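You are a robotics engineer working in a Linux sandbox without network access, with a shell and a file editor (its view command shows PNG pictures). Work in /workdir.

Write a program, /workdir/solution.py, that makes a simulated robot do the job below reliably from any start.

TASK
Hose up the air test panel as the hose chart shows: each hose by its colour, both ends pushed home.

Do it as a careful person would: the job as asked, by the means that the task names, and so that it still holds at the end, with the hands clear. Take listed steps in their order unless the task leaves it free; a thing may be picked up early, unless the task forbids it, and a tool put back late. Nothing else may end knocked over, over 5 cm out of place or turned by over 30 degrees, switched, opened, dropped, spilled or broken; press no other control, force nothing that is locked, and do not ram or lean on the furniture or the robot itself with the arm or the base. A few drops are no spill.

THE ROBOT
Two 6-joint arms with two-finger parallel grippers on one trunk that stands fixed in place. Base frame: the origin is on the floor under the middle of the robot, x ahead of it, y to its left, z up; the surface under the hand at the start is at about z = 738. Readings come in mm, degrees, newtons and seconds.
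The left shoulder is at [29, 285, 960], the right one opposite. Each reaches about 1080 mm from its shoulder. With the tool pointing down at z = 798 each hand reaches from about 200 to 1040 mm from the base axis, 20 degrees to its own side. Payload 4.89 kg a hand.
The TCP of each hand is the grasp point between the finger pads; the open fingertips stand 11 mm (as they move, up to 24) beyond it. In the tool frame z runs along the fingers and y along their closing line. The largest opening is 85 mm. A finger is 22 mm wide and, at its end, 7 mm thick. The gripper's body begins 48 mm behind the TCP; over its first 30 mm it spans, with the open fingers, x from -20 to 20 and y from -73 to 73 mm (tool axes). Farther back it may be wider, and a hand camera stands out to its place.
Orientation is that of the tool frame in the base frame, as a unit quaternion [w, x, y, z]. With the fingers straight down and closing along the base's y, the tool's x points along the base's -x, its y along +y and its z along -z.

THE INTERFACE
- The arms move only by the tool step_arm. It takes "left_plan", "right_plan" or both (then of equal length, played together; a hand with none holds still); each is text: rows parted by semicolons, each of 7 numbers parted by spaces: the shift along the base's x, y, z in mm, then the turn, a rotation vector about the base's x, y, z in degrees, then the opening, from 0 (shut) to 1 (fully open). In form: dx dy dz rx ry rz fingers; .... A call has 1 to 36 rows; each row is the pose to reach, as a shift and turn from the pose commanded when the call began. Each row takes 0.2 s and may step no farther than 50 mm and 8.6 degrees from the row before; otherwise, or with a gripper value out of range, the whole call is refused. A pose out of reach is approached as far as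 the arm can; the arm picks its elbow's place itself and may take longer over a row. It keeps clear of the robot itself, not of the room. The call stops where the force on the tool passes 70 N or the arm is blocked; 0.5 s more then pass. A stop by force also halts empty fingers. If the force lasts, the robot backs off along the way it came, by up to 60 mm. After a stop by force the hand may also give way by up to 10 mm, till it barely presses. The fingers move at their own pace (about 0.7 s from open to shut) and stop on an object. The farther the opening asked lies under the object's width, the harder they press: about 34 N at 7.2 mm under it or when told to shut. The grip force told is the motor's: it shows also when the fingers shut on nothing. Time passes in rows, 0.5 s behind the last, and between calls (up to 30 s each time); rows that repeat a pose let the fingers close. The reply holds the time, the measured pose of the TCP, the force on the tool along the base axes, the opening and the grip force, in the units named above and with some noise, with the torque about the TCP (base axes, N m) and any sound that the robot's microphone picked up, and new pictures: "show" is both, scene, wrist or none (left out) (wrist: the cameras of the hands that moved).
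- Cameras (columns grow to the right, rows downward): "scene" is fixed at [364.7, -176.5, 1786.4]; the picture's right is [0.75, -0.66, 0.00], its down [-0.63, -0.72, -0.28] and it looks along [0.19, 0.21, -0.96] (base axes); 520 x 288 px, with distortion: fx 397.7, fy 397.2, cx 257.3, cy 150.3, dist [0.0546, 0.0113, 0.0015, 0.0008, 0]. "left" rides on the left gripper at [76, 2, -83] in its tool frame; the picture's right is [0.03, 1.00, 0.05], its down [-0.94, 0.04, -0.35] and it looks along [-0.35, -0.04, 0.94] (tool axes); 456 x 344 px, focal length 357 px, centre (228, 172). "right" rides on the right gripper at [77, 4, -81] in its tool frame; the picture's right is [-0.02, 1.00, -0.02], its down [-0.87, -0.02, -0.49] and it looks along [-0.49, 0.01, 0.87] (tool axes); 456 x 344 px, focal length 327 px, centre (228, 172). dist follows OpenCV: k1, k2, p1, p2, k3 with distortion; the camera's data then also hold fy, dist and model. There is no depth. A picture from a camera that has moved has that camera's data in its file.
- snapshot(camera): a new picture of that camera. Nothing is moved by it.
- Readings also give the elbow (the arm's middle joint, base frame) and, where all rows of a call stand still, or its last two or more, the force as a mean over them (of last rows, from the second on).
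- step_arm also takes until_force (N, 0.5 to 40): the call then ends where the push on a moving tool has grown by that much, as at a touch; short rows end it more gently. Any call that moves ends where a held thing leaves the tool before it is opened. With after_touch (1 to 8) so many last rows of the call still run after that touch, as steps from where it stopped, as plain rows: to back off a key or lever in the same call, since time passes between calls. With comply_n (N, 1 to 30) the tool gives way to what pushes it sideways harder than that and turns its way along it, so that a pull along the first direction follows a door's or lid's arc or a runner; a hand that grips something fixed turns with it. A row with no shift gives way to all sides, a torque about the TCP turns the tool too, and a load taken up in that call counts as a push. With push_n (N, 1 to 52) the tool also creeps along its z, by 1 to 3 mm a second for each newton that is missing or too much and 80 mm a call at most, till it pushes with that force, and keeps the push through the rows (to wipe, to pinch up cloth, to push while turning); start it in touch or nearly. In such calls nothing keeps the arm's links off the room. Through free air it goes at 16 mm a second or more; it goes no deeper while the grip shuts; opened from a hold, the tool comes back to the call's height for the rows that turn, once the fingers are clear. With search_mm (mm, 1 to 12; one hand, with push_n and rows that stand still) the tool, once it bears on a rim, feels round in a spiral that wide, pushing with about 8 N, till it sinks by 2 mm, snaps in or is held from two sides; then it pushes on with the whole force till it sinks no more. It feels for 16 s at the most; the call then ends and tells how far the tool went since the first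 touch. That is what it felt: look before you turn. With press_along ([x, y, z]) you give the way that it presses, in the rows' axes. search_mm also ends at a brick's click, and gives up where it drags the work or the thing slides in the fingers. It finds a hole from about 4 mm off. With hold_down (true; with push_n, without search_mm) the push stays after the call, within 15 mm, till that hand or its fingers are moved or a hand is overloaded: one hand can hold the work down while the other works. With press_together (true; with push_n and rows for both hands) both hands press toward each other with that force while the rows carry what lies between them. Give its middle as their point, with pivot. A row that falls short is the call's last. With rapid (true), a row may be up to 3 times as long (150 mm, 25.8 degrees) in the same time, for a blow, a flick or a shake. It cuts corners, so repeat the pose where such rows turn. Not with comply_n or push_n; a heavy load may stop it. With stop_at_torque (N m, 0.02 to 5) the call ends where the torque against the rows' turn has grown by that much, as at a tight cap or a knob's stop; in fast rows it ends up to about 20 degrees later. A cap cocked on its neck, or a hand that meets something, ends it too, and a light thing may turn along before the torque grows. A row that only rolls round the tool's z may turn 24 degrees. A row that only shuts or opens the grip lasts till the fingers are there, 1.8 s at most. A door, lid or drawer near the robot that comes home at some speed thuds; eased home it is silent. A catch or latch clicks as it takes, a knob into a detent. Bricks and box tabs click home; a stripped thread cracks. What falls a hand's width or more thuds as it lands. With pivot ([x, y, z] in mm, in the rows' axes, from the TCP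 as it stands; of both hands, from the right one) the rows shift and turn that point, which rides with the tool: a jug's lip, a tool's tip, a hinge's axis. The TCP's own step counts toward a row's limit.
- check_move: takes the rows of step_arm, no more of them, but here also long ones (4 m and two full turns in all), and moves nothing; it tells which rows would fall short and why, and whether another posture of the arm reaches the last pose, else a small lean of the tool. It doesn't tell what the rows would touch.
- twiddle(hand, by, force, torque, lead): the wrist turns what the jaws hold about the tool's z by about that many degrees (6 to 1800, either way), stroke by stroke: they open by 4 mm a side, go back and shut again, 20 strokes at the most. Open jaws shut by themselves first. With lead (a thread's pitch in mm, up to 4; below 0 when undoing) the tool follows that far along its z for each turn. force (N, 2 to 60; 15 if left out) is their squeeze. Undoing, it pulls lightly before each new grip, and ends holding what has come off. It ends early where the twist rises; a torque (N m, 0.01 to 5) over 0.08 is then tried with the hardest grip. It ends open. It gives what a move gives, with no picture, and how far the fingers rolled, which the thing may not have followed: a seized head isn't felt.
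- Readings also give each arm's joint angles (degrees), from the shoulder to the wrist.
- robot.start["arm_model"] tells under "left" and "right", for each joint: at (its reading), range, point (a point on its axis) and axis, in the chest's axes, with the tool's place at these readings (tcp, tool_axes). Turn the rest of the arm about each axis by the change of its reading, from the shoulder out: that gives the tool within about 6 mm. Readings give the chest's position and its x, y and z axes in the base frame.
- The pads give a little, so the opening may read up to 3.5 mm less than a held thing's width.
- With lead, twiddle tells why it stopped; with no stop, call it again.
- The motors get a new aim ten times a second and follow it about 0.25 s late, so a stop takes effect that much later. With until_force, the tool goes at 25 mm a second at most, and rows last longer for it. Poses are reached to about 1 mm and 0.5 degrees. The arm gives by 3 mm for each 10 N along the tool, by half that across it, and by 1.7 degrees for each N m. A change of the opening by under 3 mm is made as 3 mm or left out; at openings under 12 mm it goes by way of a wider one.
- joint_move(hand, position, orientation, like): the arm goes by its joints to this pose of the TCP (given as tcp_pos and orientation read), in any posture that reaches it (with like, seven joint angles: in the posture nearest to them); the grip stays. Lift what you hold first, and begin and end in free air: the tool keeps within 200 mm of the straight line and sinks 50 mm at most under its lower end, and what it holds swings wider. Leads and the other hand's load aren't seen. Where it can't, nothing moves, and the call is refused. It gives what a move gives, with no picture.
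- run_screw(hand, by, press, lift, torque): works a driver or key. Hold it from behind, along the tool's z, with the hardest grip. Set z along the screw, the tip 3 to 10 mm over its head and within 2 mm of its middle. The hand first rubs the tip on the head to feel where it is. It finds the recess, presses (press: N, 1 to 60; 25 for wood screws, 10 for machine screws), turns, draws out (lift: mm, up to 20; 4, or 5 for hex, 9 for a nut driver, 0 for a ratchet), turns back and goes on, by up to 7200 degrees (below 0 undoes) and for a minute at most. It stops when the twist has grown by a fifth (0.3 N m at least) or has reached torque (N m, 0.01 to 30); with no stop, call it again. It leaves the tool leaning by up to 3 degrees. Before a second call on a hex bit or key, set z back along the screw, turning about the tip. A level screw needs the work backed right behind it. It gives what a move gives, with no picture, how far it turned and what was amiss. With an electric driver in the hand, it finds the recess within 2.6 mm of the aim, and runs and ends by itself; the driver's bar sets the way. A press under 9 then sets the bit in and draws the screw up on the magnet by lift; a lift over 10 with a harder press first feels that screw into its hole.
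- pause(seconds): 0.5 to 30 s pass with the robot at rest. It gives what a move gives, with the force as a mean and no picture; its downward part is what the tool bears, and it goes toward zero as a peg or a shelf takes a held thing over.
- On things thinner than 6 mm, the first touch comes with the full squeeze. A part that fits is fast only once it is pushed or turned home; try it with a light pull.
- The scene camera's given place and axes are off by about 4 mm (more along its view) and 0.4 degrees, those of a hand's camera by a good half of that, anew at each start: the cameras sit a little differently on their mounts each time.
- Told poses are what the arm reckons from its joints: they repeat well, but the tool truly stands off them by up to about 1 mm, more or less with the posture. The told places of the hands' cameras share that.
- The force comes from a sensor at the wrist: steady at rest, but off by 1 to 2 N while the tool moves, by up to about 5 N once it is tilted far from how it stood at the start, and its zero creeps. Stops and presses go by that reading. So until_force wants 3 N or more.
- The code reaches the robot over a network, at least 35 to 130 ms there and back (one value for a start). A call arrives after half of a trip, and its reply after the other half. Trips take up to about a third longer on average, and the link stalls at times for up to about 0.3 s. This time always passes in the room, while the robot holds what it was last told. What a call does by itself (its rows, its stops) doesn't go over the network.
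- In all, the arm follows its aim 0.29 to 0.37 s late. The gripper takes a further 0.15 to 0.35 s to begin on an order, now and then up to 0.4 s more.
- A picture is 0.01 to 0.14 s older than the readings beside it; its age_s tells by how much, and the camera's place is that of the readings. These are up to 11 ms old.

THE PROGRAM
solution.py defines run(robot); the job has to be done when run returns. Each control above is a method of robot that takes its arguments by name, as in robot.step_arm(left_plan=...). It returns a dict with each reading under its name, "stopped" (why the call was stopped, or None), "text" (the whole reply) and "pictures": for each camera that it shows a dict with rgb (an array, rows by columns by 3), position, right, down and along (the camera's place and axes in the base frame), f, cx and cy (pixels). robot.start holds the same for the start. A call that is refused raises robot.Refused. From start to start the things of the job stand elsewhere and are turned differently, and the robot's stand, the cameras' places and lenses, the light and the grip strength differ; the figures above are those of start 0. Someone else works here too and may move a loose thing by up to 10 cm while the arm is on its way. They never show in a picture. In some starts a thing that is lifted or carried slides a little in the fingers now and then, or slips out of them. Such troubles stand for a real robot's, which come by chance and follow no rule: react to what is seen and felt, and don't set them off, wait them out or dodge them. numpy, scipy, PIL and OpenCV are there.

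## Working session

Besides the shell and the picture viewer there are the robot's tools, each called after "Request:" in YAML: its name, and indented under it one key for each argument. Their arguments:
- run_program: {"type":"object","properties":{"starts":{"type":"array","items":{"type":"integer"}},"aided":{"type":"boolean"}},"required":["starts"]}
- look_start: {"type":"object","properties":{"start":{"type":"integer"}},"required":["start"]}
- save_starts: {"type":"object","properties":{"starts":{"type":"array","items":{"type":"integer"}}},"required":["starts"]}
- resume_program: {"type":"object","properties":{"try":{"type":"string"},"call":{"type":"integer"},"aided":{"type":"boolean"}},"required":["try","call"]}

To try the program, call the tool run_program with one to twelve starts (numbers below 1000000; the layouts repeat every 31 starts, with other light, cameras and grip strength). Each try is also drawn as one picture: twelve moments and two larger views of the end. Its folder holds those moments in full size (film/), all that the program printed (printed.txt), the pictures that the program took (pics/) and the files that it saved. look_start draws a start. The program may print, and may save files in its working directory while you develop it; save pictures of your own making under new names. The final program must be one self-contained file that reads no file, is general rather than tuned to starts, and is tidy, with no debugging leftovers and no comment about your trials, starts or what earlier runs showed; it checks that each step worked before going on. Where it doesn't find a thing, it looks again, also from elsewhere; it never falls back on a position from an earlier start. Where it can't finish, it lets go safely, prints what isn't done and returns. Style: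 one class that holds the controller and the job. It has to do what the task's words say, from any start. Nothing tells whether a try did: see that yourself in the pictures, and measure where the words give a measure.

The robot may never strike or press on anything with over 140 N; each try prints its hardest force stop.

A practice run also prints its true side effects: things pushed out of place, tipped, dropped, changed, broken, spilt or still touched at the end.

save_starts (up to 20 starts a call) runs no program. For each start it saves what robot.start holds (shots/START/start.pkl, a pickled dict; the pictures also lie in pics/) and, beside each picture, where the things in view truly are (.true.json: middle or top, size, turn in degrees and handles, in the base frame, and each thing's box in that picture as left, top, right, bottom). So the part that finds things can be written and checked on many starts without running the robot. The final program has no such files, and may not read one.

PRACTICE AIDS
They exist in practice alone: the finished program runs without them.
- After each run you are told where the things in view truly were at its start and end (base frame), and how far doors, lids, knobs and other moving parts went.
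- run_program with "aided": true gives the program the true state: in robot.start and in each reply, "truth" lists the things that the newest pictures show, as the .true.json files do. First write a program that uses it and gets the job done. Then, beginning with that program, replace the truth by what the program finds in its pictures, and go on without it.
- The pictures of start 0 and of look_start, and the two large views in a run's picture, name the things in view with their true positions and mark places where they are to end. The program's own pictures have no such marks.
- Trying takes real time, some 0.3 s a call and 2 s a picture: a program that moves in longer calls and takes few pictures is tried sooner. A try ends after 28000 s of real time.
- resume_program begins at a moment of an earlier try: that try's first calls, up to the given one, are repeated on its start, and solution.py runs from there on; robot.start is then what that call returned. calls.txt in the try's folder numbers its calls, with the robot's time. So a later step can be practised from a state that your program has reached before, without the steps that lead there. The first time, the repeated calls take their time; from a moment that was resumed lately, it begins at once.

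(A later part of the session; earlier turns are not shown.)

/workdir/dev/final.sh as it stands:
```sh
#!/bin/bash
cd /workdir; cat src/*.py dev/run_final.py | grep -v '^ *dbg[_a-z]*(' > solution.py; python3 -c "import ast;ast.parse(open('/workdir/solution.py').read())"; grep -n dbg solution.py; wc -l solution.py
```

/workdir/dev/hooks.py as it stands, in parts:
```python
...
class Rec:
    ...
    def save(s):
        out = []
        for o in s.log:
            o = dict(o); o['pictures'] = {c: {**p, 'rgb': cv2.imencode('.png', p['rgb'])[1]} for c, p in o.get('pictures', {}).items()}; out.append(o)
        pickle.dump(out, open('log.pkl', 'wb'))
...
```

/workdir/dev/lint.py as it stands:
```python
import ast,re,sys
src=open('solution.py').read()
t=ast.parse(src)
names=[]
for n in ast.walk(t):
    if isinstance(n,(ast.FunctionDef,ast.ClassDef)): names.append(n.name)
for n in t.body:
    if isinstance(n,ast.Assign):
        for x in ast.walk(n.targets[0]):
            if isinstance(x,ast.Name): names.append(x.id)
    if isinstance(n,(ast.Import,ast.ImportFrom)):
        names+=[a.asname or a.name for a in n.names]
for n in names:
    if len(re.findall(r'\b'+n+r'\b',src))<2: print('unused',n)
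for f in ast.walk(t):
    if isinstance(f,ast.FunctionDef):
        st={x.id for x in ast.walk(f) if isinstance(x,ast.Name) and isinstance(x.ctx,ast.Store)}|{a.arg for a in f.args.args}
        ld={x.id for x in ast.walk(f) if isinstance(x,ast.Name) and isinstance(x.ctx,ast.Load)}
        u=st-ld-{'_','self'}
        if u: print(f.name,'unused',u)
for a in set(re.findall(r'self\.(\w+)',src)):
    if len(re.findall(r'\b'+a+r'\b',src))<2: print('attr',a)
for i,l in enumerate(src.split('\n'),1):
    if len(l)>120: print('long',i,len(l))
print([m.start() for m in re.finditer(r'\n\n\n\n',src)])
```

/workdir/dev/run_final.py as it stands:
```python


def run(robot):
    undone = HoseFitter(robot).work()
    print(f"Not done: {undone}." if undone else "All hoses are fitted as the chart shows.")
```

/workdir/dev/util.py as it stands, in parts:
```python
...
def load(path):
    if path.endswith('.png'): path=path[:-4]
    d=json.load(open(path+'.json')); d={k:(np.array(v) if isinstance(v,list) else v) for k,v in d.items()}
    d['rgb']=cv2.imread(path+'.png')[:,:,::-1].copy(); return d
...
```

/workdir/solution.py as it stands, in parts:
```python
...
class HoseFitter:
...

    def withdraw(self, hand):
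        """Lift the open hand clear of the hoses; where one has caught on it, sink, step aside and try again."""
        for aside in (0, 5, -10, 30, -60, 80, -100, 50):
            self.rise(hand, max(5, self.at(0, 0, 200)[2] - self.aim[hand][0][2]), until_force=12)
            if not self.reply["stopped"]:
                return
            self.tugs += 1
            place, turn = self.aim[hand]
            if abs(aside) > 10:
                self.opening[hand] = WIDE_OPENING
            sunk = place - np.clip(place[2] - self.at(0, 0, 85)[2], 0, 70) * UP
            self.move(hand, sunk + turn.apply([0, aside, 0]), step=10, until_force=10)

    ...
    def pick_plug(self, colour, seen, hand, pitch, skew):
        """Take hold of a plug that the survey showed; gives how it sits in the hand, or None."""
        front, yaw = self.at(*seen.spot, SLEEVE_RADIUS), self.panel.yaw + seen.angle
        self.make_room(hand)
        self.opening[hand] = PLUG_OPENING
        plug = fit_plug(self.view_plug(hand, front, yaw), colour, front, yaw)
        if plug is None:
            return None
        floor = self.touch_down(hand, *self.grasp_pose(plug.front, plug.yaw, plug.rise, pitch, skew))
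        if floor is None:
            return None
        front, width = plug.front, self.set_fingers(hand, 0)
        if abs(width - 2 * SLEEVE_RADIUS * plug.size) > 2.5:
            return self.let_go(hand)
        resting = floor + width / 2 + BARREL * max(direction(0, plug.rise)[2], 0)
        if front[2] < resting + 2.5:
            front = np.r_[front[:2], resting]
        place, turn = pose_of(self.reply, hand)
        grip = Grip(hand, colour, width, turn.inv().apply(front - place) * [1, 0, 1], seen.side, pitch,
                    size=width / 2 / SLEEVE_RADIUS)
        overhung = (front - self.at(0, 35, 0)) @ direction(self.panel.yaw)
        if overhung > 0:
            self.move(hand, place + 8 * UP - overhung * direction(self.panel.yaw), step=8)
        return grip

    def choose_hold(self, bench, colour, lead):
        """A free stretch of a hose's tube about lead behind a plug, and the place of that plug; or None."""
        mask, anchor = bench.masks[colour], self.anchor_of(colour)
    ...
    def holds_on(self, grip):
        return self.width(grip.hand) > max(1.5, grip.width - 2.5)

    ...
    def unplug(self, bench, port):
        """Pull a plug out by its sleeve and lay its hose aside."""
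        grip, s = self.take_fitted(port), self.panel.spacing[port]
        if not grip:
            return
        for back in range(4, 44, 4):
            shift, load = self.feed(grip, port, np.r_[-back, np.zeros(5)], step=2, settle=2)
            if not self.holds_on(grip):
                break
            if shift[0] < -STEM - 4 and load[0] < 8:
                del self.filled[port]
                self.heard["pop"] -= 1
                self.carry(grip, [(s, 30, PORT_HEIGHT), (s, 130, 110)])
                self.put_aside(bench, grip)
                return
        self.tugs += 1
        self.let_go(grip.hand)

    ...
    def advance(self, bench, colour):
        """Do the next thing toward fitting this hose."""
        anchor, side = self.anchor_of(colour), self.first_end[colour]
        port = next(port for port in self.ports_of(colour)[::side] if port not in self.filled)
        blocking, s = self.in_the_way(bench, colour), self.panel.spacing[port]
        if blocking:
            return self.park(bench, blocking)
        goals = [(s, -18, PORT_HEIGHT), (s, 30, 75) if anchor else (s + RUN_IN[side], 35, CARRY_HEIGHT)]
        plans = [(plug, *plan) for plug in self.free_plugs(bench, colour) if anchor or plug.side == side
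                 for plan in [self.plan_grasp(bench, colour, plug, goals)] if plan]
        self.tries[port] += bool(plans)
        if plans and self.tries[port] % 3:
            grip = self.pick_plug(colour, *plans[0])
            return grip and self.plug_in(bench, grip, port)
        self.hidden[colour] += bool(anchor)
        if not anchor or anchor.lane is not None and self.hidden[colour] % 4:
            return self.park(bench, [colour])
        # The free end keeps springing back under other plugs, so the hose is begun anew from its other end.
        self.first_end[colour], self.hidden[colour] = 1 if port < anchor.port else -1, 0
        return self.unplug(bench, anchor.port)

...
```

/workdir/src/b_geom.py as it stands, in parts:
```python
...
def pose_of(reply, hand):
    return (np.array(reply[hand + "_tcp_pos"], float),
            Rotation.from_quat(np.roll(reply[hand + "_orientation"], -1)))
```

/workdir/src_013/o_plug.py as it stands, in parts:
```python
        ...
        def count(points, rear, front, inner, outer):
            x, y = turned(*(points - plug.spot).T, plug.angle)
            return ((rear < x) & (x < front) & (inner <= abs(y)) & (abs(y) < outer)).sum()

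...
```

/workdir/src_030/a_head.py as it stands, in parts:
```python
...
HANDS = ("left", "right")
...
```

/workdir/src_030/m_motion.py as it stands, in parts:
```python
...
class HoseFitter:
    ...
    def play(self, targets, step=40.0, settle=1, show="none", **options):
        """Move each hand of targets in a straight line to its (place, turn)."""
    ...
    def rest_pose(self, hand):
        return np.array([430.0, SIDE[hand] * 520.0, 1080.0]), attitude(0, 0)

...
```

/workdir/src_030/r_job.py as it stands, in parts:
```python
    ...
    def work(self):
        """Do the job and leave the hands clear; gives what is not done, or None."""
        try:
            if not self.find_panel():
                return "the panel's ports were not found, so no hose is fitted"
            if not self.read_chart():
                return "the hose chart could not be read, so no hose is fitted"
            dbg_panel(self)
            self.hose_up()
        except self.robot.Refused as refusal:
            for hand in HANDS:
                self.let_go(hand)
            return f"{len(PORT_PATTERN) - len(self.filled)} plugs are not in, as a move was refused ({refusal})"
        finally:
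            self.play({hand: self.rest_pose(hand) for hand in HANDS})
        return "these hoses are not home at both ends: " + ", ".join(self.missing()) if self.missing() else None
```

View /workdir/runs/031_start316/film.png

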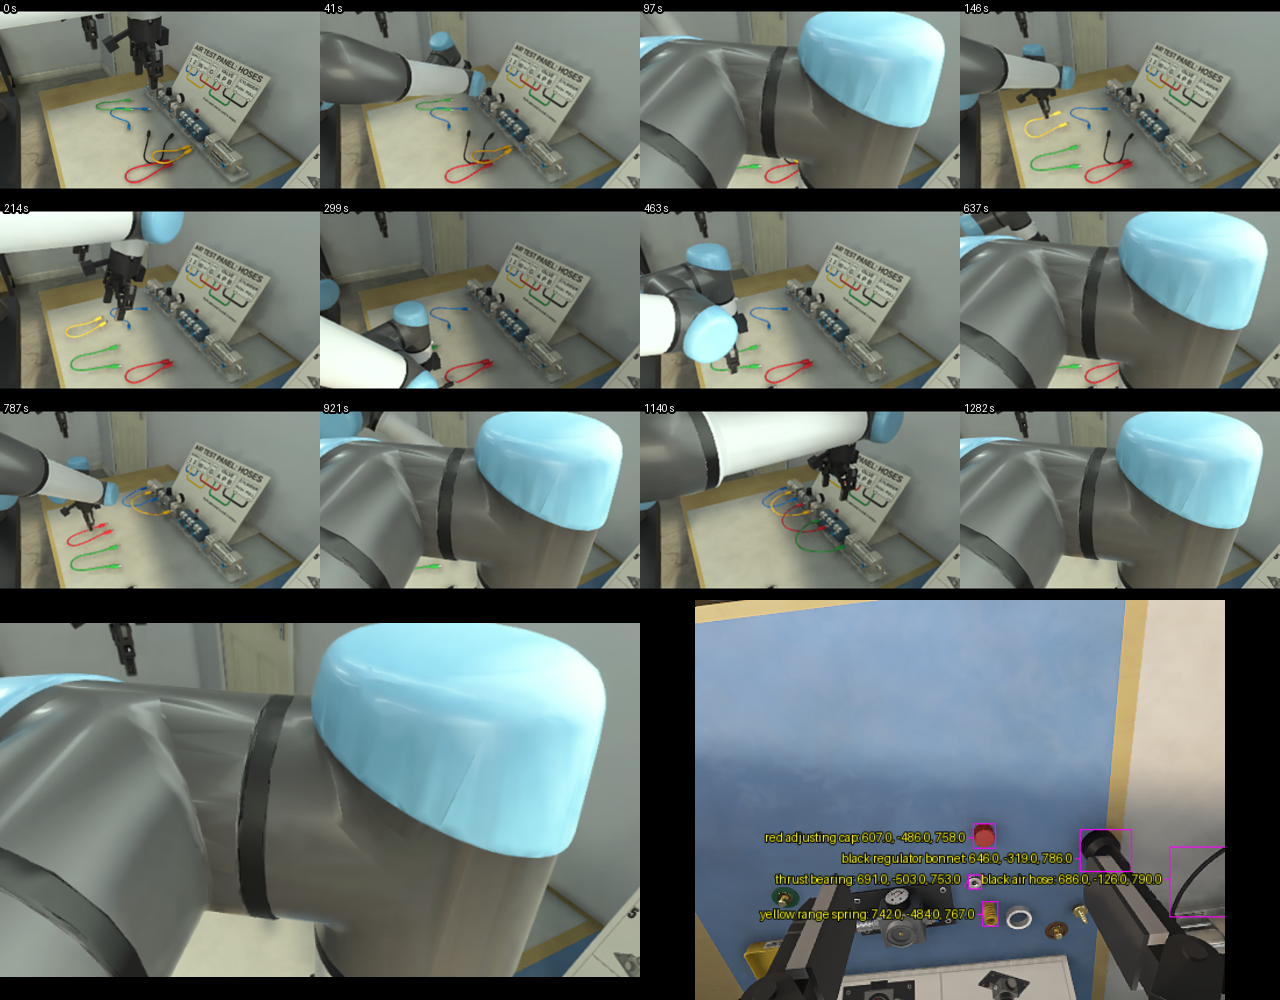

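```bash
cd /workdir && ls runs/031_start316 runs/031_start316/film; ls runs/031_start316/pics | tail -8; tail -5 runs/031_start316/calls.txt | cut -c1-300
```

```text
runs/031_start316:
calls.txt
film
film.png
pics
printed.txt
solution.py

runs/031_start316/film:
00_0s.png
01_41s.png
02_97s.png
03_146s.png
04_214s.png
05_299s.png
06_463s.png
07_637s.png
08_787s.png
09_921s.png
10_1140s.png
11_1282s.png
613_left.json
613_left.png
613_right.json
613_right.png
614_left.json
614_left.png
614_right.json
614_right.png
552 1271.0 s step_arm
553 1273.9 s step_arm
554 1275.8 s step_arm
555 1277.5 s step_arm
556 1282.0 s step_arm
```

```bash
cd /workdir && cat > dev/last.py <<'E'
import sys,glob,re,numpy as np
from PIL import Image,ImageDraw
rows=[]
for st in sys.argv[2:]:
    d=f'/workdir/runs/{sys.argv[1]}_start{st}/pics/'
    ims=[]
    for h in ('left','right'):
        f=max(glob.glob(d+f'*_{h}.png'),key=lambda p:int(re.search(r'(\d+)_'+h,p).group(1)))
        im=Image.open(f).convert('RGB').rotate(180).resize((600,452)); ImageDraw.Draw(im).text((4,4),st+' '+h,fill=(255,255,0)); ims.append(np.array(im))
    rows.append(np.hstack(ims))
Image.fromarray(np.vstack(rows)).save('/tmp/last.png')
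E
python3 dev/last.py 031 316 317 320
```

```text
(no output)
```

View /tmp/last.png

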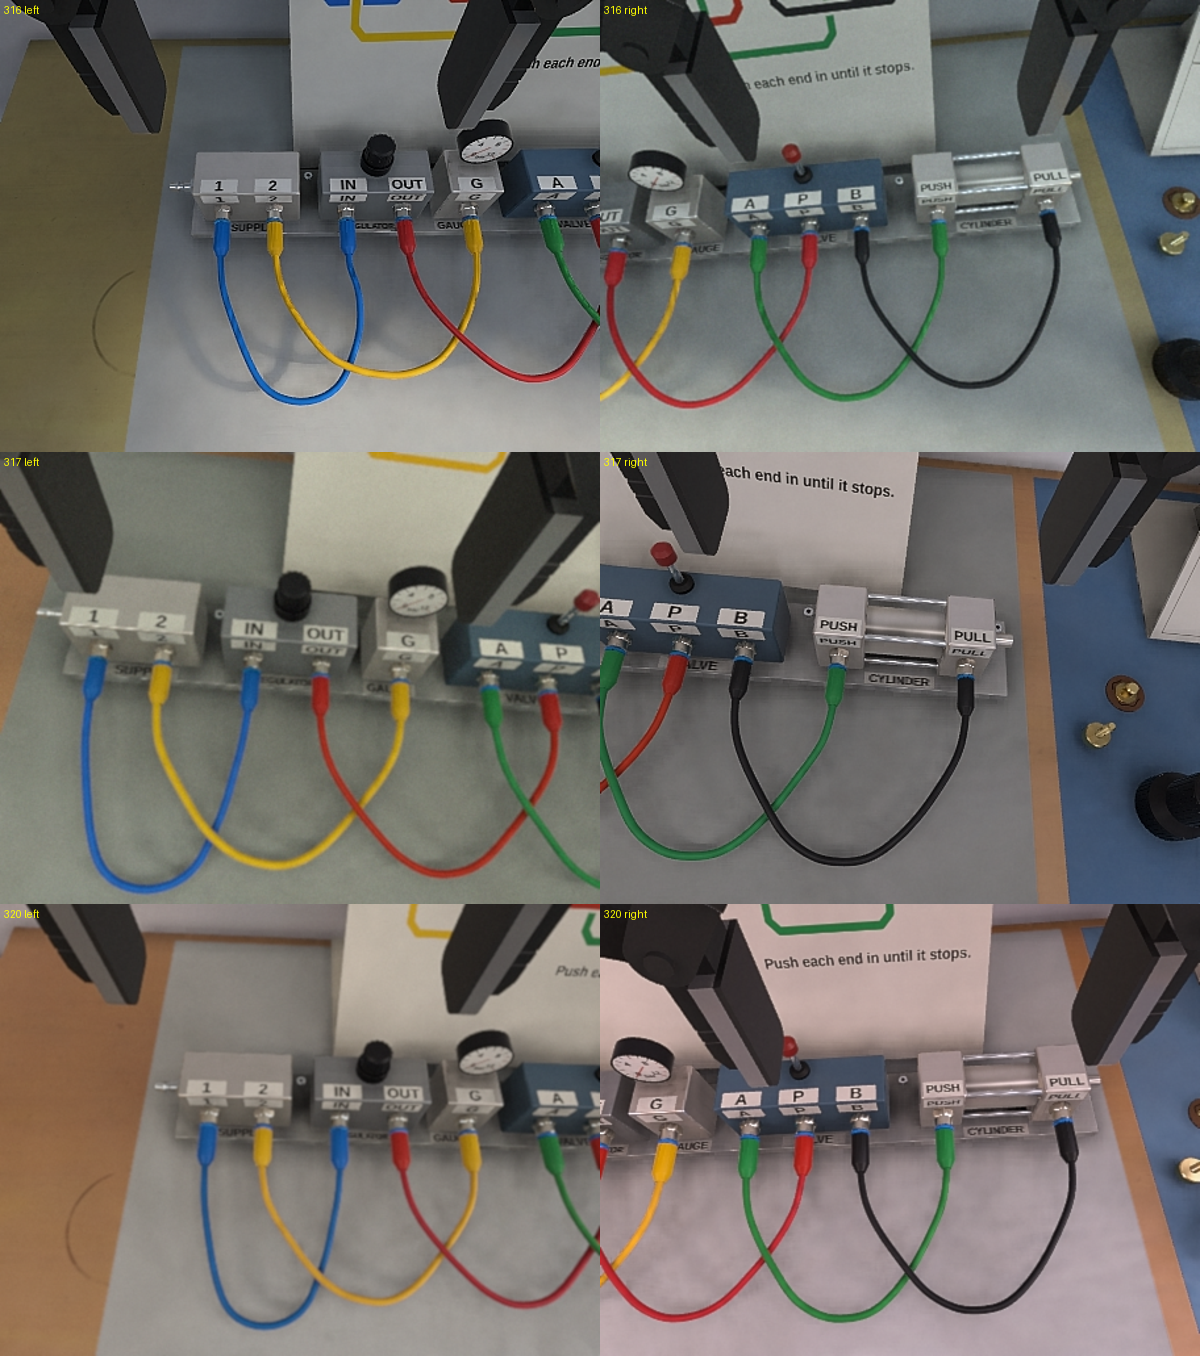

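```bash
cd /workdir && cat > /tmp/e.py <<'E'
import glob
def sub(a,b):
    hits=[f for f in glob.glob('src/*.py') if a in open(f).read()]
    assert len(hits)==1,(a,hits)
    s=open(hits[0]).read(); assert s.count(a)==1,a
    open(hits[0],'w').write(s.replace(a,b))
sub('''            self.play({hand: self.rest_pose(hand) for hand in HANDS})
''','''            self.play({hand: pose_of(self.robot.start, hand) for hand in HANDS})
''')
E
python3 /tmp/e.py; grep -n "tugs" -B3 -A3 src/*.py | sed -n 1,120p; sed -n '/def plug_in/,/def take_fitted/p' src/q_push.py; python3 - <<'E'
import pickle,glob
for f in sorted(glob.glob('/workdir/shots/*/start.pkl'))[:20]:
    s=pickle.load(open(f,'rb')); print(f[15:-10],s['left_tcp_pos'],s['right_tcp_pos'],s['left_orientation'])
E
```

```text
src/m_motion.py-20-        self.filled = {}            # the ports that hold their plug, each with the grip that brought it
src/m_motion.py-21-        self.first_end = dict.fromkeys(COLOURS, 1)      # the side from which each hose is fitted
src/m_motion.py-22-        self.surveys = 0
src/m_motion.py:23:        self.tugs = 0               # how often a hand was held back by a hose
src/m_motion.py-24-        self.heard = Counter()      # the ports' sounds: a plug snaps in and pops out
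src/m_motion.py-25-        self.moves = Counter()      # how often each hose was to be laid out
src/m_motion.py-26-        self.hidden = Counter()     # how often the free end of each half-fitted hose could not be taken
--
src/m_motion.py-104-            if not self.reply["stopped"]:
src/m_motion.py-105-                return
src/m_motion.py-106-            dbg('  BLOCKED', self.reply[hand + '_force'])
src/m_motion.py:107:            self.tugs += 1
src/m_motion.py-108-            place, turn = self.aim[hand]
src/m_motion.py-109-            if abs(aside) > 10:
src/m_motion.py-110-                self.opening[hand] = WIDE_OPENING
--
src/o_plug.py-153-            if not self.reply["stopped"] and self.holds_on(grip):
src/o_plug.py-154-                self.move(hand, place, turn, step=20, settle=3 if h == CARRY_HEIGHT else 0, **options)
src/o_plug.py-155-        dbg_lost(self, grip)
src/o_plug.py:156:        self.tugs += bool(self.reply["stopped"]) and self.holds_on(grip)
src/o_plug.py-157-        return not self.reply["stopped"] and self.holds_on(grip)
src/o_plug.py-158-
src/o_plug.py-159-    def put_aside(self, bench, grip):
--
src/q_push.py-155-                self.put_aside(bench, grip)
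src/q_push.py-156-                return
src/q_push.py-157-        dbg('  bad pull')
src/q_push.py:158:        self.tugs += 1
src/q_push.py-159-        self.let_go(grip.hand)
--
src/r_job.py-39-                break
src/r_job.py-40-            rounds[colour] += 1
src/r_job.py-41-            self.advance(bench, colour)
src/r_job.py:42:        if self.tugs or self.heard["pop"] > 0:
src/r_job.py:43:            dbg('AGAIN', self.tugs, self.heard)
src/r_job.py-44-            for port in sorted(self.filled):
src/r_job.py-45-                self.press_again(port)
src/r_job.py-46-            self.survey()
    def plug_in(self, bench, grip, port):
        """Bring the held plug to its port and push it home.

        A hanging mate is set down and then drawn to the left, so that it comes to rest as far to the
        right of the plugged ports as its hose allows.
        """
        s = self.panel.spacing[port]
        way = [(s, 30, 75), (s, 25, PORT_HEIGHT)]
        if not self.anchor_of(grip.colour):
            run_in = RUN_IN[grip.side]
            way = [(s + run_in, 35, CARRY_HEIGHT), (s + run_in, 35, LANDING_HEIGHT), (s + 0.6 * run_in, 30, 100)] + way
        held = grip
        if self.carry(grip, way):
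            dbg_hand(self, grip)
            held = self.push_home(grip, port)
        dbg('  plugged', port, not held, self.force(grip.hand))
        if held:
            self.put_aside(bench, held)
        else:
            self.filled[port] = grip
            self.let_go(grip.hand)
            dbg_mate(self, grip.colour)

    def take_fitted(self, port):
0 [574.5, 165.6, 1041.3] [621.3, -245.5, 1063.2] [0.0, 0.0, 1.0, 0.0]
1 [660.7, 260.8, 1046.1] [505.5, -241.3, 1126.0] [0.0, 0.0, 1.0, 0.0]
10 [566.8, 242.3, 1122.6] [572.1, -199.0, 1127.4] [0.0, 0.0, 1.0, 0.0]
11 [560.1, 265.2, 1028.8] [632.9, -311.9, 1063.9] [0.0, 0.0, 1.0, 0.0]
2 [528.5, 186.2, 1116.5] [523.5, -201.1, 1116.0] [0.001, 0.0, 1.0, 0.0]
3 [679.7, 296.9, 1071.5] [552.0, -284.4, 1125.2] [0.0, -0.001, 1.0, 0.0]
4 [667.4, 255.1, 1026.6] [533.7, -171.1, 1106.0] [0.001, 0.0, 1.0, 0.001]
5 [502.4, 248.2, 1059.7] [536.8, -161.3, 1050.9] [0.0, -0.001, 1.0, 0.0]
6 [556.8, 333.3, 1134.6] [619.4, -232.4, 1065.8] [0.0, 0.0, 1.0, 0.0]
7 [585.5, 297.1, 1038.7] [620.0, -279.8, 1135.6] [0.0, 0.0, 1.0, 0.0]
8 [557.7, 247.7, 1087.4] [527.7, -189.1, 1129.4] [0.001, -0.001, 1.0, 0.0]
9 [563.4, 274.3, 1130.4] [556.6, -205.1, 1040.1] [0.0, 0.001, 1.0, -0.001]
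```

```bash
cd /workdir && cat > /tmp/e.py <<'E'
import glob
def sub(a,b):
    hits=[f for f in glob.glob('src/*.py') if a in open(f).read()]
    assert len(hits)==1,(a,hits)
    s=open(hits[0]).read(); assert s.count(a)==1,a
    open(hits[0],'w').write(s.replace(a,b))
sub('''        self.tugs = 0               # how often a hand was held back by a hose
''','''        self.tugged = False         # whether a hand has pulled at a hose, which may have drawn a plug off its stop
''')
sub('''            self.tugs += 1
            place, turn''','''            self.note_tug(hand)
            place, turn''')
sub('''    def withdraw(self, hand):''','''    def note_tug(self, hand):
        print(f"Something held the {hand} hand back, so all plugs will be pressed once more at the end.")
        self.tugged = True

    def withdraw(self, hand):''')
sub('''        self.tugs += bool(self.reply["stopped"]) and self.holds_on(grip)
''','''        if not self.holds_on(grip):
            print(f"The {grip.colour} hose slipped out of the {hand} hand and will be taken anew.")
        elif self.reply["stopped"]:
            self.note_tug(hand)
''')
sub('''        self.tugs += 1
        self.let_go''','''        self.note_tug(grip.hand)
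        self.let_go''')
sub('if self.tugs or','if self.tugged or')
sub("dbg('AGAIN', self.tugs,","dbg('AGAIN', self.tugged,")
sub('''                break
        return grip

    def plug_in''','''                break
        print(f"A {grip.colour} plug did not go home and will be taken anew.")
        return grip

    def plug_in''')
sub('''        # The free end keeps springing back under other plugs, so the hose is begun anew from its other end.
''','''        print(f"The {colour} hose's free end cannot be taken, so the hose is begun anew from that end.")
''')
E
python3 /tmp/e.py; bash dev/final.sh; python3 dev/lint.py; grep -n "tugs" solution.py; md5sum solution.py
```

```text
1189 solution.py
unused __init__
[]
38277145bdbc022e623d2e199eed8b98  solution.py
```

Request:
run_program:
  starts: [622,625,631,632,633,634,635,636,620,626,629,628]

```text
start 622: the program ran to its end; ended at 1030 s after 477 calls; force stops 0; side effects: none; picture: runs/032_start622/film.png
truly, at the start (base frame, mm): green air hose middle [664.0, 187.0, 749.0]; green hose plug middle [743.0, 249.0, 752.0], turned -69.0 degrees; green hose plug middle [764.0, 193.0, 752.0], turned -69.0 degrees; blue air hose middle [662.0, 166.0, 755.0]; blue hose plug middle [769.0, 146.0, 752.0], turned -95.0 degrees; blue hose plug middle [718.0, 94.0, 752.0], turned -127.0 degrees; black air hose middle [734.0, 10.0, 752.0]; black hose plug middle [834.0, 7.0, 753.0], turned -110.0 degrees; black hose plug middle [813.0, -50.0, 752.0], turned -109.0 degrees; yellow air hose middle [645.0, -45.0, 749.0]; yellow hose plug middle [741.0, -16.0, 752.0], turned -91.0 degrees; yellow hose plug middle [740.0, -76.0, 752.0], turned -91.0 degrees; red air hose middle [753.0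, -186.0, 749.0]; red hose plug middle [851.0, -211.0, 752.0], turned -122.0 degrees; red hose plug middle [819.0, -262.0, 752.0], turned -122.0 degrees; black regulator bonnet middle [720.0, -453.0, 783.0], turned -44.0 degrees
truly, at the end (base frame, mm): green air hose middle [804.0, -121.0, 786.0]; green hose plug middle [885.0, -28.0, 790.0], turned -85.0 degrees; green hose plug middle [898.0, -202.0, 790.0], turned -87.0 degrees; blue air hose middle [773.0, 220.0, 779.0]; blue hose plug middle [861.0, 286.0, 790.0], turned -85.0 degrees; blue hose plug middle [870.0, 167.0, 789.0], turned -86.0 degrees; black air hose middle [812.0, -225.0, 790.0]; black hose plug middle [893.0, -128.0, 789.0], turned -84.0 degrees; black hose plug middle [906.0, -307.0, 790.0], turned -86.0 degrees; yellow air hose middle [787.0, 135.0, 781.0]; yellow hose plug middle [865.0, 236.0, 790.0], turned -84.0 degrees; yellow hose plug middle [879.0, 47.0, 790.0], turned -87.0 degrees; red air hose middle [796.0, 11.0, 783.0]; red hose plug middle [875.0, 111.0, 790.0], turned -85.0 degrees; red hose plug middle [889.0, -78.0, 790.0], turned -86.0 degrees; black regulator bonnet middle [720.0, -453.0, 783.0], turned -44.0 degrees
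All hoses are fitted as the chart shows.

start 625: the program ran to its end; ended at 860 s after 410 calls; force stops 0; side effects: none; picture: runs/032_start625/film.png
truly, at the start (base frame, mm): green air hose middle [621.0, 209.0, 753.0]; green hose plug middle [660.0, 299.0, 752.0], turned -40.0 degrees; green hose plug middle [687.0, 281.0, 752.0], turned -26.0 degrees; blue air hose middle [596.0, 184.0, 749.0]; blue hose plug middle [696.0, 192.0, 752.0], turned -102.0 degrees; blue hose plug middle [687.0, 143.0, 752.0], turned -97.0 degrees; black air hose middle [625.0, 31.0, 748.0]; black hose plug middle [713.0, 82.0, 752.0], turned -77.0 degrees; black hose plug middle [726.0, 23.0, 752.0], turned -77.0 degrees; yellow air hose middle [559.0, -12.0, 748.0]; yellow hose plug middle [592.0, 98.0, 752.0], turned -34.0 degrees; yellow hose plug middle [674.0, -5.0, 752.0], turned -69.0 degrees; red air hose middle [670.0, -283.0, 748.0]; red hose plug middle [700.0, -185.0, 752.0], turned -32.0 degrees; red hose plug middle [738.0, -213.0, 752.0], turned -26.0 degrees; black regulator bonnet middle [640.0, -397.0, 785.0], turned -49.0 degrees
truly, at the end (base frame, mm): green air hose middle [689.0, -37.0, 783.0]; green hose plug middle [770.0, 58.0, 789.0], turned -84.0 degrees; green hose plug middle [786.0, -116.0, 789.0], turned -85.0 degrees; blue air hose middle [652.0, 303.0, 779.0]; blue hose plug middle [740.0, 372.0, 789.0], turned -84.0 degrees; blue hose plug middle [751.0, 253.0, 789.0], turned -85.0 degrees; black air hose middle [700.0, -139.0, 786.0]; black hose plug middle [779.0, -41.0, 789.0], turned -84.0 degrees; black hose plug middle [796.0, -220.0, 790.0], turned -85.0 degrees; yellow air hose middle [668.0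, 219.0, 781.0]; yellow hose plug middle [745.0, 322.0, 789.0], turned -84.0 degrees; yellow hose plug middle [763.0, 133.0, 789.0], turned -85.0 degrees; red air hose middle [679.0, 95.0, 782.0]; red hose plug middle [756.0, 197.0, 789.0], turned -84.0 degrees; red hose plug middle [774.0, 9.0, 789.0], turned -85.0 degrees; black regulator bonnet middle [640.0, -397.0, 785.0], turned -49.0 degrees
All hoses are fitted as the chart shows.

start 631: the program ran to its end; ended at 972 s after 449 calls; force stops 0; side effects: none; picture: runs/032_start631/film.png
truly, at the start (base frame, mm): green air hose middle [882.0, 313.0, 739.0]; green hose plug middle [878.0, 215.0, 741.0], turned 162.0 degrees; green hose plug middle [844.0, 228.0, 741.0], turned 174.0 degrees; blue air hose middle [762.0, 159.0, 739.0]; blue hose plug middle [859.0, 135.0, 741.0], turned -122.0 degrees; blue hose plug middle [828.0, 84.0, 741.0], turned -121.0 degrees; black air hose middle [666.0, 12.0, 739.0]; black hose plug middle [759.0, 53.0, 741.0], turned -83.0 degrees; black hose plug middle [763.0, -19.0, 741.0], turned -91.0 degrees; yellow air hose middle [694.0, -36.0, 741.0]; yellow hose plug middle [797.0, -13.0, 741.0], turned -109.0 degrees; yellow hose plug middle [773.0, -107.0, 741.0], turned -104.0 degrees; red air hose middle [657.0, -237.0, 739.0]; red hose plug middle [739.0, -288.0, 741.0], turned -141.0 degrees; red hose plug middle [702.0, -328.0, 741.0], turned -138.0 degrees; black regulator bonnet middle [613.0, -379.0, 773.0], turned -108.0 degrees
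truly, at the end (base frame, mm): green air hose middle [757.0, -107.0, 775.0]; green hose plug middle [861.0, -41.0, 780.0], turned -102.0 degrees; green hose plug middle [824.0, -211.0, 780.0], turned -103.0 degrees; blue air hose middle [825.0, 229.0, 771.0]; blue hose plug middle [928.0, 267.0, 780.0], turned -102.0 degrees; blue hose plug middle [903.0, 150.0, 780.0], turned -103.0 degrees; black air hose middle [736.0, -208.0, 775.0]; black hose plug middle [840.0, -138.0, 780.0], turned -102.0 degrees; black hose plug middle [801.0, -314.0, 779.0], turned -102.0 degrees; yellow air hose middle [815.0, 143.0, 773.0]; yellow hose plug middle [917.0, 218.0, 780.0], turned -102.0 degrees; yellow hose plug middle [877.0, 33.0, 780.0], turned -103.0 degrees; red air hose middle [788.0, 22.0, 774.0]; red hose plug middle [891.0, 96.0, 780.0], turned -102.0 degrees; red hose plug middle [850.0, -89.0, 780.0], turned -103.0 degrees; black regulator bonnet middle [613.0, -379.0, 773.0], turned -108.0 degrees
All hoses are fitted as the chart shows.

start 632: the program ran to its end; ended at 973 s after 447 calls; force stops 0; side effects: none; picture: runs/032_start632/film.png
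truly, at the start (base frame, mm): green air hose middle [536.0, 271.0, 748.0]; green hose plug middle [628.0, 211.0, 750.0], turned -141.0 degrees; green hose plug middle [543.0, 165.0, 750.0], turned -153.0 degrees; blue air hose middle [575.0, 170.0, 750.0]; blue hose plug middle [673.0, 158.0, 750.0], turned -112.0 degrees; blue hose plug middle [650.0, 102.0, 750.0], turned -112.0 degrees; black air hose middle [602.0, 65.0, 747.0]; black hose plug middle [703.0, 51.0, 750.0], turned -115.0 degrees; black hose plug middle [677.0, -3.0, 750.0], turned -115.0 degrees; yellow air hose middle [622.0, -140.0, 747.0]; yellow hose plug middle [720.0, -112.0, 750.0], turned -91.0 degrees; yellow hose plug middle [719.0, -172.0, 750.0], turned -91.0 degrees; red air hose middle [522.0, -334.0, 747.0]; red hose plug middle [600.0, -264.0, 750.0], turned -67.0 degrees; red hose plug middle [625.0, -334.0, 750.0], turned -68.0 degrees; black regulator bonnet middle [524.0, -437.0, 780.0], turned -69.0 degrees
truly, at the end (base frame, mm): green air hose middle [663.0, -113.0, 781.0]; green hose plug middle [758.0, -33.0, 787.0], turned -93.0 degrees; green hose plug middle [745.0, -207.0, 787.0], turned -95.0 degrees; blue air hose middle [684.0, 232.0, 779.0]; blue hose plug middle [781.0, 281.0, 787.0], turned -93.0 degrees; blue hose plug middle [773.0, 162.0, 787.0], turned -94.0 degrees; black air hose middle [656.0, -216.0, 784.0]; black hose plug middle [751.0, -133.0, 787.0], turned -93.0 degrees; black hose plug middle [738.0, -312.0, 788.0], turned -95.0 degrees; yellow air hose middle [684.0, 143.0, 781.0]; yellow hose plug middle [778.0, 231.0, 787.0], turned -93.0 degrees; yellow hose plug middle [764.0, 42.0, 787.0], turned -95.0 degrees; red air hose middle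 [675.0, 19.0, 781.0]; red hose plug middle [769.0, 107.0, 787.0], turned -94.0 degrees; red hose plug middle [754.0, -82.0, 787.0], turned -95.0 degrees; black regulator bonnet middle [524.0, -437.0, 780.0], turned -69.0 degrees
All hoses are fitted as the chart shows.

start 633: the program ran to its end; ended at 1444 s after 617 calls; force stops 0; side effects: none; picture: runs/032_start633/film.png
truly, at the start (base frame, mm): green air hose middle [713.0, 276.0, 734.0]; green hose plug middle [809.0, 325.0, 738.0], turned -82.0 degrees; green hose plug middle [808.0, 218.0, 738.0], turned -109.0 degrees; blue air hose middle [722.0, 149.0, 736.0]; blue hose plug middle [822.0, 165.0, 738.0], turned -97.0 degrees; blue hose plug middle [817.0, 117.0, 738.0], turned -92.0 degrees; black air hose middle [729.0, 94.0, 737.0]; black hose plug middle [813.0, 43.0, 738.0], turned -136.0 degrees; black hose plug middle [795.0, 22.0, 738.0], turned -122.0 degrees; yellow air hose middle [709.0, -122.0, 734.0]; yellow hose plug middle [809.0, -126.0, 738.0], turned -106.0 degrees; yellow hose plug middle [792.0, -184.0, 738.0], turned -106.0 degrees; red air hose middle [605.0, -238.0, 734.0]; red hose plug middle [692.0, -181.0, 738.0], turned -75.0 degrees; red hose plug middle [709.0, -254.0, 738.0], turned -81.0 degrees; black regulator bonnet middle [598.0, -385.0, 769.0], turned -136.0 degrees
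truly, at the end (base frame, mm): green air hose middle [752.0, -93.0, 768.0]; green hose plug middle [858.0, -29.0, 775.0], turned -102.0 degrees; green hose plug middle [819.0, -199.0, 775.0], turned -104.0 degrees; blue air hose middle [824.0, 242.0, 765.0]; blue hose plug middle [930.0, 278.0, 775.0], turned -103.0 degrees; blue hose plug middle [903.0, 161.0, 775.0], turned -103.0 degrees; black air hose middle [729.0, -194.0, 770.0]; black hose plug middle [836.0, -126.0, 775.0], turned -103.0 degrees; black hose plug middle [795.0, -301.0, 775.0], turned -104.0 degrees; yellow air hose middle [813.0, 159.0, 767.0]; yellow hose plug middle [919.0, 229.0, 775.0], turned -102.0 degrees; yellow hose plug middle [876.0, 44.0, 775.0], turned -104.0 degrees; red air hose middle [784.0, 35.0, 768.0]; red hose plug middle [890.0, 107.0, 775.0], turned -102.0 degrees; red hose plug middle [847.0, -77.0, 775.0], turned -104.0 degrees; black regulator bonnet middle [598.0, -385.0, 769.0], turned -136.0 degrees
The black hose's free end cannot be taken, so the hose is begun anew from that end.
All hoses are fitted as the chart shows.

start 634: the program ran to its end; ended at 887 s after 414 calls; force stops 0; side effects: none; picture: runs/032_start634/film.png
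truly, at the start (base frame, mm): green air hose middle [688.0, 174.0, 746.0]; green hose plug middle [749.0, 253.0, 746.0], turned -59.0 degrees; green hose plug middle [785.0, 204.0, 746.0], turned -52.0 degrees; blue air hose middle [642.0, 75.0, 745.0]; blue hose plug middle [699.0, 160.0, 746.0], turned -48.0 degrees; blue hose plug middle [741.0, 98.0, 746.0], turned -71.0 degrees; black air hose middle [683.0, 30.0, 745.0]; black hose plug middle [779.0, 28.0, 746.0], turned -108.0 degrees; black hose plug middle [776.0, 6.0, 746.0], turned -89.0 degrees; yellow air hose middle [677.0, -103.0, 743.0]; yellow hose plug middle [773.0, -73.0, 746.0], turned -90.0 degrees; yellow hose plug middle [773.0, -133.0, 746.0], turned -90.0 degrees; red air hose middle [643.0, -264.0, 743.0]; red hose plug middle [689.0, -176.0, 746.0], turned -44.0 degrees; red hose plug middle [726.0, -209.0, 746.0], turned -41.0 degrees; black regulator bonnet middle [654.0, -458.0, 776.0], turned -57.0 degrees
truly, at the end (base frame, mm): green air hose middle [752.0, -102.0, 778.0]; green hose plug middle [847.0, -22.0, 784.0], turned -94.0 degrees; green hose plug middle [833.0, -196.0, 783.0], turned -96.0 degrees; blue air hose middle [774.0, 238.0, 773.0]; blue hose plug middle [871.0, 292.0, 784.0], turned -94.0 degrees; blue hose plug middle [862.0, 173.0, 784.0], turned -95.0 degrees; black air hose middle [745.0, -204.0, 780.0]; black hose plug middle [839.0, -122.0, 784.0], turned -94.0 degrees; black hose plug middle [825.0, -301.0, 784.0], turned -95.0 degrees; yellow air hose middle [775.0, 155.0, 775.0]; yellow hose plug middle [867.0, 242.0, 784.0], turned -93.0 degrees; yellow hose plug middle [853.0, 53.0, 784.0], turned -96.0 degrees; red air hose middle [765.0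, 29.0, 777.0]; red hose plug middle [858.0, 117.0, 784.0], turned -93.0 degrees; red hose plug middle [843.0, -72.0, 784.0], turned -95.0 degrees; black regulator bonnet middle [654.0, -458.0, 776.0], turned -57.0 degrees
All hoses are fitted as the chart shows.

start 635: the program ran to its end; ended at 938 s after 435 calls; force stops 0; side effects: none; picture: runs/032_start635/film.png
truly, at the start (base frame, mm): green air hose middle [565.0, 240.0, 740.0]; green hose plug middle [670.0, 255.0, 741.0], turned -99.0 degrees; green hose plug middle [646.0, 174.0, 742.0], turned -111.0 degrees; blue air hose middle [653.0, 176.0, 738.0]; blue hose plug middle [754.0, 170.0, 741.0], turned -111.0 degrees; blue hose plug middle [732.0, 114.0, 741.0], turned -111.0 degrees; black air hose middle [695.0, 26.0, 738.0]; black hose plug middle [788.0, 86.0, 741.0], turned -77.0 degrees; black hose plug middle [790.0, -38.0, 741.0], turned -107.0 degrees; yellow air hose middle [669.0, -97.0, 738.0]; yellow hose plug middle [769.0, -66.0, 741.0], turned -92.0 degrees; yellow hose plug middle [761.0, -147.0, 741.0], turned -100.0 degrees; red air hose middle [647.0, -253.0, 738.0]; red hose plug middle [718.0, -183.0, 741.0], turned -70.0 degrees; red hose plug middle [748.0, -238.0, 741.0], turned -62.0 degrees; black regulator bonnet middle [701.0, -416.0, 774.0], turned -73.0 degrees
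truly, at the end (base frame, mm): green air hose middle [731.0, -100.0, 773.0]; green hose plug middle [811.0, -5.0, 779.0], turned -84.0 degrees; green hose plug middle [828.0, -179.0, 779.0], turned -85.0 degrees; blue air hose middle [692.0, 240.0, 769.0]; blue hose plug middle [779.0, 308.0, 779.0], turned -84.0 degrees; blue hose plug middle [791.0, 189.0, 779.0], turned -85.0 degrees; black air hose middle [742.0, -203.0, 774.0]; black hose plug middle [821.0, -105.0, 779.0], turned -84.0 degrees; black hose plug middle [838.0, -284.0, 779.0], turned -84.0 degrees; yellow air hose middle [708.0, 156.0, 771.0]; yellow hose plug middle [784.0, 258.0, 779.0], turned -84.0 degrees; yellow hose plug middle [803.0, 70.0, 779.0], turned -85.0 degrees; red air hose middle [721.0, 31.0, 772.0]; red hose plug middle [797.0, 134.0, 779.0], turned -84.0 degrees; red hose plug middle [816.0, -55.0, 779.0], turned -85.0 degrees; black regulator bonnet middle [701.0, -416.0, 774.0], turned -73.0 degrees
The green hose slipped out of the right hand and will be taken anew.
The green hose slipped out of the right hand and will be taken anew.
All hoses are fitted as the chart shows.

start 636: the program ran to its end; ended at 1141 s after 517 calls; force stops 0; side effects: none; picture: runs/032_start636/film.png
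truly, at the start (base frame, mm): green air hose middle [573.0, 235.0, 742.0]; green hose plug middle [670.0, 268.0, 746.0], turned -88.0 degrees; green hose plug middle [672.0, 208.0, 746.0], turned -88.0 degrees; blue air hose middle [576.0, 13.0, 745.0]; blue hose plug middle [666.0, 61.0, 746.0], turned -79.0 degrees; blue hose plug middle [678.0, 5.0, 747.0], turned -78.0 degrees; black air hose middle [668.0, -4.0, 742.0]; black hose plug middle [765.0, 31.0, 746.0], turned -87.0 degrees; black hose plug middle [768.0, -29.0, 746.0], turned -87.0 degrees; yellow air hose middle [683.0, -170.0, 742.0]; yellow hose plug middle [777.0, -123.0, 746.0], turned -80.0 degrees; yellow hose plug middle [784.0, -189.0, 746.0], turned -82.0 degrees; red air hose middle [772.0, -342.0, 742.0]; red hose plug middle [712.0, -273.0, 746.0], turned 11.0 degrees; red hose plug middle [788.0, -227.0, 746.0], turned -5.0 degrees; black regulator bonnet middle [739.0, -462.0, 778.0], turned -31.0 degrees
truly, at the end (base frame, mm): green air hose middle [742.0, -102.0, 776.0]; green hose plug middle [808.0, 4.0, 783.0], turned -75.0 degrees; green hose plug middle [851.0, -165.0, 783.0], turned -77.0 degrees; blue air hose middle [653.0, 228.0, 772.0]; blue hose plug middle [731.0, 309.0, 783.0], turned -75.0 degrees; blue hose plug middle [760.0, 193.0, 783.0], turned -76.0 degrees; black air hose middle [768.0, -202.0, 779.0]; black hose plug middle [833.0, -93.0, 783.0], turned -75.0 degrees; black hose plug middle [877.0, -267.0, 783.0], turned -76.0 degrees; yellow air hose middle [682.0, 148.0, 773.0]; yellow hose plug middle [743.0, 261.0, 783.0], turned -75.0 degrees; yellow hose plug middle [790.0, 77.0, 783.0], turned -77.0 degrees; red air hose middle [712.0, 27.0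, 774.0]; red hose plug middle [774.0, 139.0, 783.0], turned -75.0 degrees; red hose plug middle [820.0, -44.0, 783.0], turned -77.0 degrees; black regulator bonnet middle [739.0, -462.0, 778.0], turned -31.0 degrees
The red hose's free end cannot be taken, so the hose is begun anew from that end.
All hoses are fitted as the chart shows.

start 620: the program ran to its end; ended at 932 s after 454 calls; force stops 0; side effects: none; picture: runs/032_start620/film.png
truly, at the start (base frame, mm): green air hose middle [572.0, 292.0, 743.0]; green hose plug middle [677.0, 315.0, 746.0], turned -111.0 degrees; green hose plug middle [647.0, 207.0, 746.0], turned -114.0 degrees; blue air hose middle [566.0, 141.0, 743.0]; blue hose plug middle [662.0, 174.0, 746.0], turned -88.0 degrees; blue hose plug middle [664.0, 114.0, 746.0], turned -88.0 degrees; black air hose middle [516.0, -69.0, 746.0]; black hose plug middle [590.0, 4.0, 746.0], turned -63.0 degrees; black hose plug middle [617.0, -61.0, 747.0], turned -67.0 degrees; yellow air hose middle [558.0, -82.0, 747.0]; yellow hose plug middle [628.0, -142.0, 747.0], turned -146.0 degrees; yellow hose plug middle [603.0, -173.0, 746.0], turned -147.0 degrees; red air hose middle [436.0, -177.0, 743.0]; red hose plug middle [534.0, -153.0, 746.0], turned -94.0 degrees; red hose plug middle [531.0, -213.0, 746.0], turned -93.0 degrees; black regulator bonnet middle [513.0, -420.0, 778.0], turned -145.0 degrees
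truly, at the end (base frame, mm): green air hose middle [618.0, -123.0, 777.0]; green hose plug middle [712.0, -41.0, 783.0], turned -93.0 degrees; green hose plug middle [700.0, -216.0, 783.0], turned -95.0 degrees; blue air hose middle [636.0, 219.0, 774.0]; blue hose plug middle [734.0, 273.0, 783.0], turned -93.0 degrees; blue hose plug middle [726.0, 153.0, 783.0], turned -94.0 degrees; black air hose middle [611.0, -225.0, 779.0]; black hose plug middle [705.0, -141.0, 783.0], turned -93.0 degrees; black hose plug middle [692.0, -320.0, 784.0], turned -94.0 degrees; yellow air hose middle [639.0, 136.0, 775.0]; yellow hose plug middle [731.0, 223.0, 783.0], turned -93.0 degrees; yellow hose plug middle [717.0, 34.0, 783.0], turned -95.0 degrees; red air hose middle [629.0, 10.0, 777.0]; red hose plug middle [722.0, 98.0, 783.0], turned -93.0 degrees; red hose plug middle [708.0, -91.0, 783.0], turned -95.0 degrees; black regulator bonnet middle [513.0, -420.0, 778.0], turned -145.0 degrees
All hoses are fitted as the chart shows.

start 626: the program ran to its end; ended at 1005 s after 448 calls; force stops 0; side effects: none; picture: runs/032_start626/film.png
truly, at the start (base frame, mm): green air hose middle [548.0, 349.0, 755.0]; green hose plug middle [652.0, 361.0, 756.0], turned -102.0 degrees; green hose plug middle [629.0, 285.0, 756.0], turned -110.0 degrees; blue air hose middle [594.0, 271.0, 752.0]; blue hose plug middle [707.0, 257.0, 755.0], turned -118.0 degrees; blue hose plug middle [586.0, 154.0, 756.0], turned 160.0 degrees; black air hose middle [626.0, -16.0, 752.0]; black hose plug middle [646.0, 85.0, 755.0], turned -30.0 degrees; black hose plug middle [725.0, 31.0, 755.0], turned -56.0 degrees; yellow air hose middle [653.0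, -66.0, 763.0]; yellow hose plug middle [748.0, -53.0, 756.0], turned -97.0 degrees; yellow hose plug middle [743.0, -73.0, 756.0], turned -76.0 degrees; red air hose middle [547.0, -94.0, 752.0]; red hose plug middle [641.0, -85.0, 755.0], turned -101.0 degrees; red hose plug middle [644.0, -103.0, 755.0], turned -81.0 degrees; black regulator bonnet middle [646.0, -319.0, 786.0], turned -62.0 degrees
truly, at the end (base frame, mm): green air hose middle [681.0, -23.0, 789.0]; green hose plug middle [766.0, 67.0, 793.0], turned -87.0 degrees; green hose plug middle [773.0, -107.0, 793.0], turned -89.0 degrees; blue air hose middle [664.0, 309.0, 788.0]; blue hose plug middle [754.0, 382.0, 793.0], turned -87.0 degrees; blue hose plug middle [758.0, 262.0, 793.0], turned -88.0 degrees; black air hose middle [686.0, -126.0, 790.0]; black hose plug middle [770.0, -33.0, 793.0], turned -87.0 degrees; black hose plug middle [778.0, -213.0, 793.0], turned -88.0 degrees; yellow air hose middle [674.0, 233.0, 791.0]; yellow hose plug middle [756.0, 332.0, 793.0], turned -87.0 degrees; yellow hose plug middle [763.0, 142.0, 793.0], turned -88.0 degrees; red air hose middle [678.0, 109.0, 790.0]; red hose plug middle [761.0, 207.0, 793.0], turned -87.0 degrees; red hose plug middle [768.0, 17.0, 793.0], turned -88.0 degrees; black regulator bonnet middle [646.0, -319.0, 786.0], turned -62.0 degrees
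All hoses are fitted as the chart shows.

start 629: the program ran to its end; ended at 1154 s after 538 calls; force stops 0; side effects: none; picture: runs/032_start629/film.png
truly, at the start (base frame, mm): green air hose middle [627.0, 263.0, 738.0]; green hose plug middle [735.0, 242.0, 741.0], turned -91.0 degrees; green hose plug middle [650.0, 165.0, 741.0], turned -146.0 degrees; blue air hose middle [692.0, 51.0, 738.0]; blue hose plug middle [718.0, 146.0, 741.0], turned -33.0 degrees; blue hose plug middle [750.0, 129.0, 741.0], turned -14.0 degrees; black air hose middle [726.0, 31.0, 748.0]; black hose plug middle [802.0, 109.0, 742.0], turned -56.0 degrees; black hose plug middle [828.0, -6.0, 742.0], turned -93.0 degrees; yellow air hose middle [691.0, -212.0, 741.0]; yellow hose plug middle [712.0, -115.0, 741.0], turned -31.0 degrees; yellow hose plug middle [758.0, -137.0, 741.0], turned -25.0 degrees; red air hose middle [711.0, -200.0, 743.0]; red hose plug middle [794.0, -221.0, 742.0], turned -125.0 degrees; red hose plug middle [804.0, -243.0, 741.0], turned -101.0 degrees; black regulator bonnet middle [724.0, -429.0, 771.0], turned -50.0 degrees
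truly, at the end (base frame, mm): green air hose middle [757.0, -112.0, 773.0]; green hose plug middle [839.0, -20.0, 779.0], turned -86.0 degrees; green hose plug middle [850.0, -194.0, 778.0], turned -87.0 degrees; blue air hose middle [729.0, 231.0, 769.0]; blue hose plug middle [819.0, 294.0, 779.0], turned -86.0 degrees; blue hose plug middle [827.0, 175.0, 779.0], turned -87.0 degrees; black air hose middle [766.0, -215.0, 790.0]; black hose plug middle [846.0, -120.0, 779.0], turned -86.0 degrees; black hose plug middle [857.0, -299.0, 779.0], turned -86.0 degrees; yellow air hose middle [742.0, 145.0, 771.0]; yellow hose plug middle [822.0, 244.0, 779.0], turned -85.0 degrees; yellow hose plug middle [834.0, 55.0, 778.0], turned -88.0 degrees; red air hose middle [752.0, 21.0, 769.0]; red hose plug middle [830.0, 119.0, 779.0], turned -85.0 degrees; red hose plug middle [842.0, -70.0, 779.0], turned -87.0 degrees; black regulator bonnet middle [724.0, -429.0, 771.0], turned -50.0 degrees
A red plug did not go home and will be taken anew.
All hoses are fitted as the chart shows.

start 628: the program ran to its end; ended at 1027 s after 459 calls; force stops 0; side effects: none; picture: runs/032_start628/film.png
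truly, at the start (base frame, mm): green air hose middle [580.0, 381.0, 752.0]; green hose plug middle [675.0, 325.0, 755.0], turned -145.0 degrees; green hose plug middle [597.0, 280.0, 755.0], turned -137.0 degrees; blue air hose middle [569.0, 127.0, 752.0]; blue hose plug middle [650.0, 189.0, 755.0], turned -71.0 degrees; blue hose plug middle [670.0, 128.0, 755.0], turned -71.0 degrees; black air hose middle [535.0, -17.0, 752.0]; black hose plug middle [599.0, 48.0, 755.0], turned -50.0 degrees; black hose plug middle [639.0, 4.0, 755.0], turned -50.0 degrees; yellow air hose middle [546.0, -69.0, 756.0]; yellow hose plug middle [657.0, -82.0, 756.0], turned -101.0 degrees; yellow hose plug middle [589.0, -164.0, 755.0], turned -136.0 degrees; red air hose middle [586.0, -280.0, 752.0]; red hose plug middle [646.0, -198.0, 755.0], turned -56.0 degrees; red hose plug middle [684.0, -252.0, 755.0], turned -54.0 degrees; black regulator bonnet middle [605.0, -403.0, 785.0], turned -56.0 degrees
truly, at the end (base frame, mm): green air hose middle [623.0, -97.0, 788.0]; green hose plug middle [710.0, -9.0, 793.0], turned -89.0 degrees; green hose plug middle [712.0, -184.0, 793.0], turned -90.0 degrees; blue air hose middle [612.0, 245.0, 783.0]; blue hose plug middle [705.0, 306.0, 793.0], turned -89.0 degrees; blue hose plug middle [707.0, 186.0, 793.0], turned -89.0 degrees; black air hose middle [626.0, -192.0, 790.0]; black hose plug middle [711.0, -109.0, 793.0], turned -89.0 degrees; black hose plug middle [714.0, -289.0, 793.0], turned -89.0 degrees; yellow air hose middle [622.0, 160.0, 785.0]; yellow hose plug middle [706.0, 256.0, 793.0], turned -88.0 degrees; yellow hose plug middle [709.0, 66.0, 793.0], turned -90.0 degrees; red air hose middle [623.0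, 35.0, 786.0]; red hose plug middle [708.0, 131.0, 793.0], turned -89.0 degrees; red hose plug middle [711.0, -59.0, 793.0], turned -90.0 degrees; black regulator bonnet middle [605.0, -403.0, 785.0], turned -56.0 degrees
The green hose slipped out of the right hand and will be taken anew.
The green hose slipped out of the right hand and will be taken anew.
All hoses are fitted as the chart shows.
```

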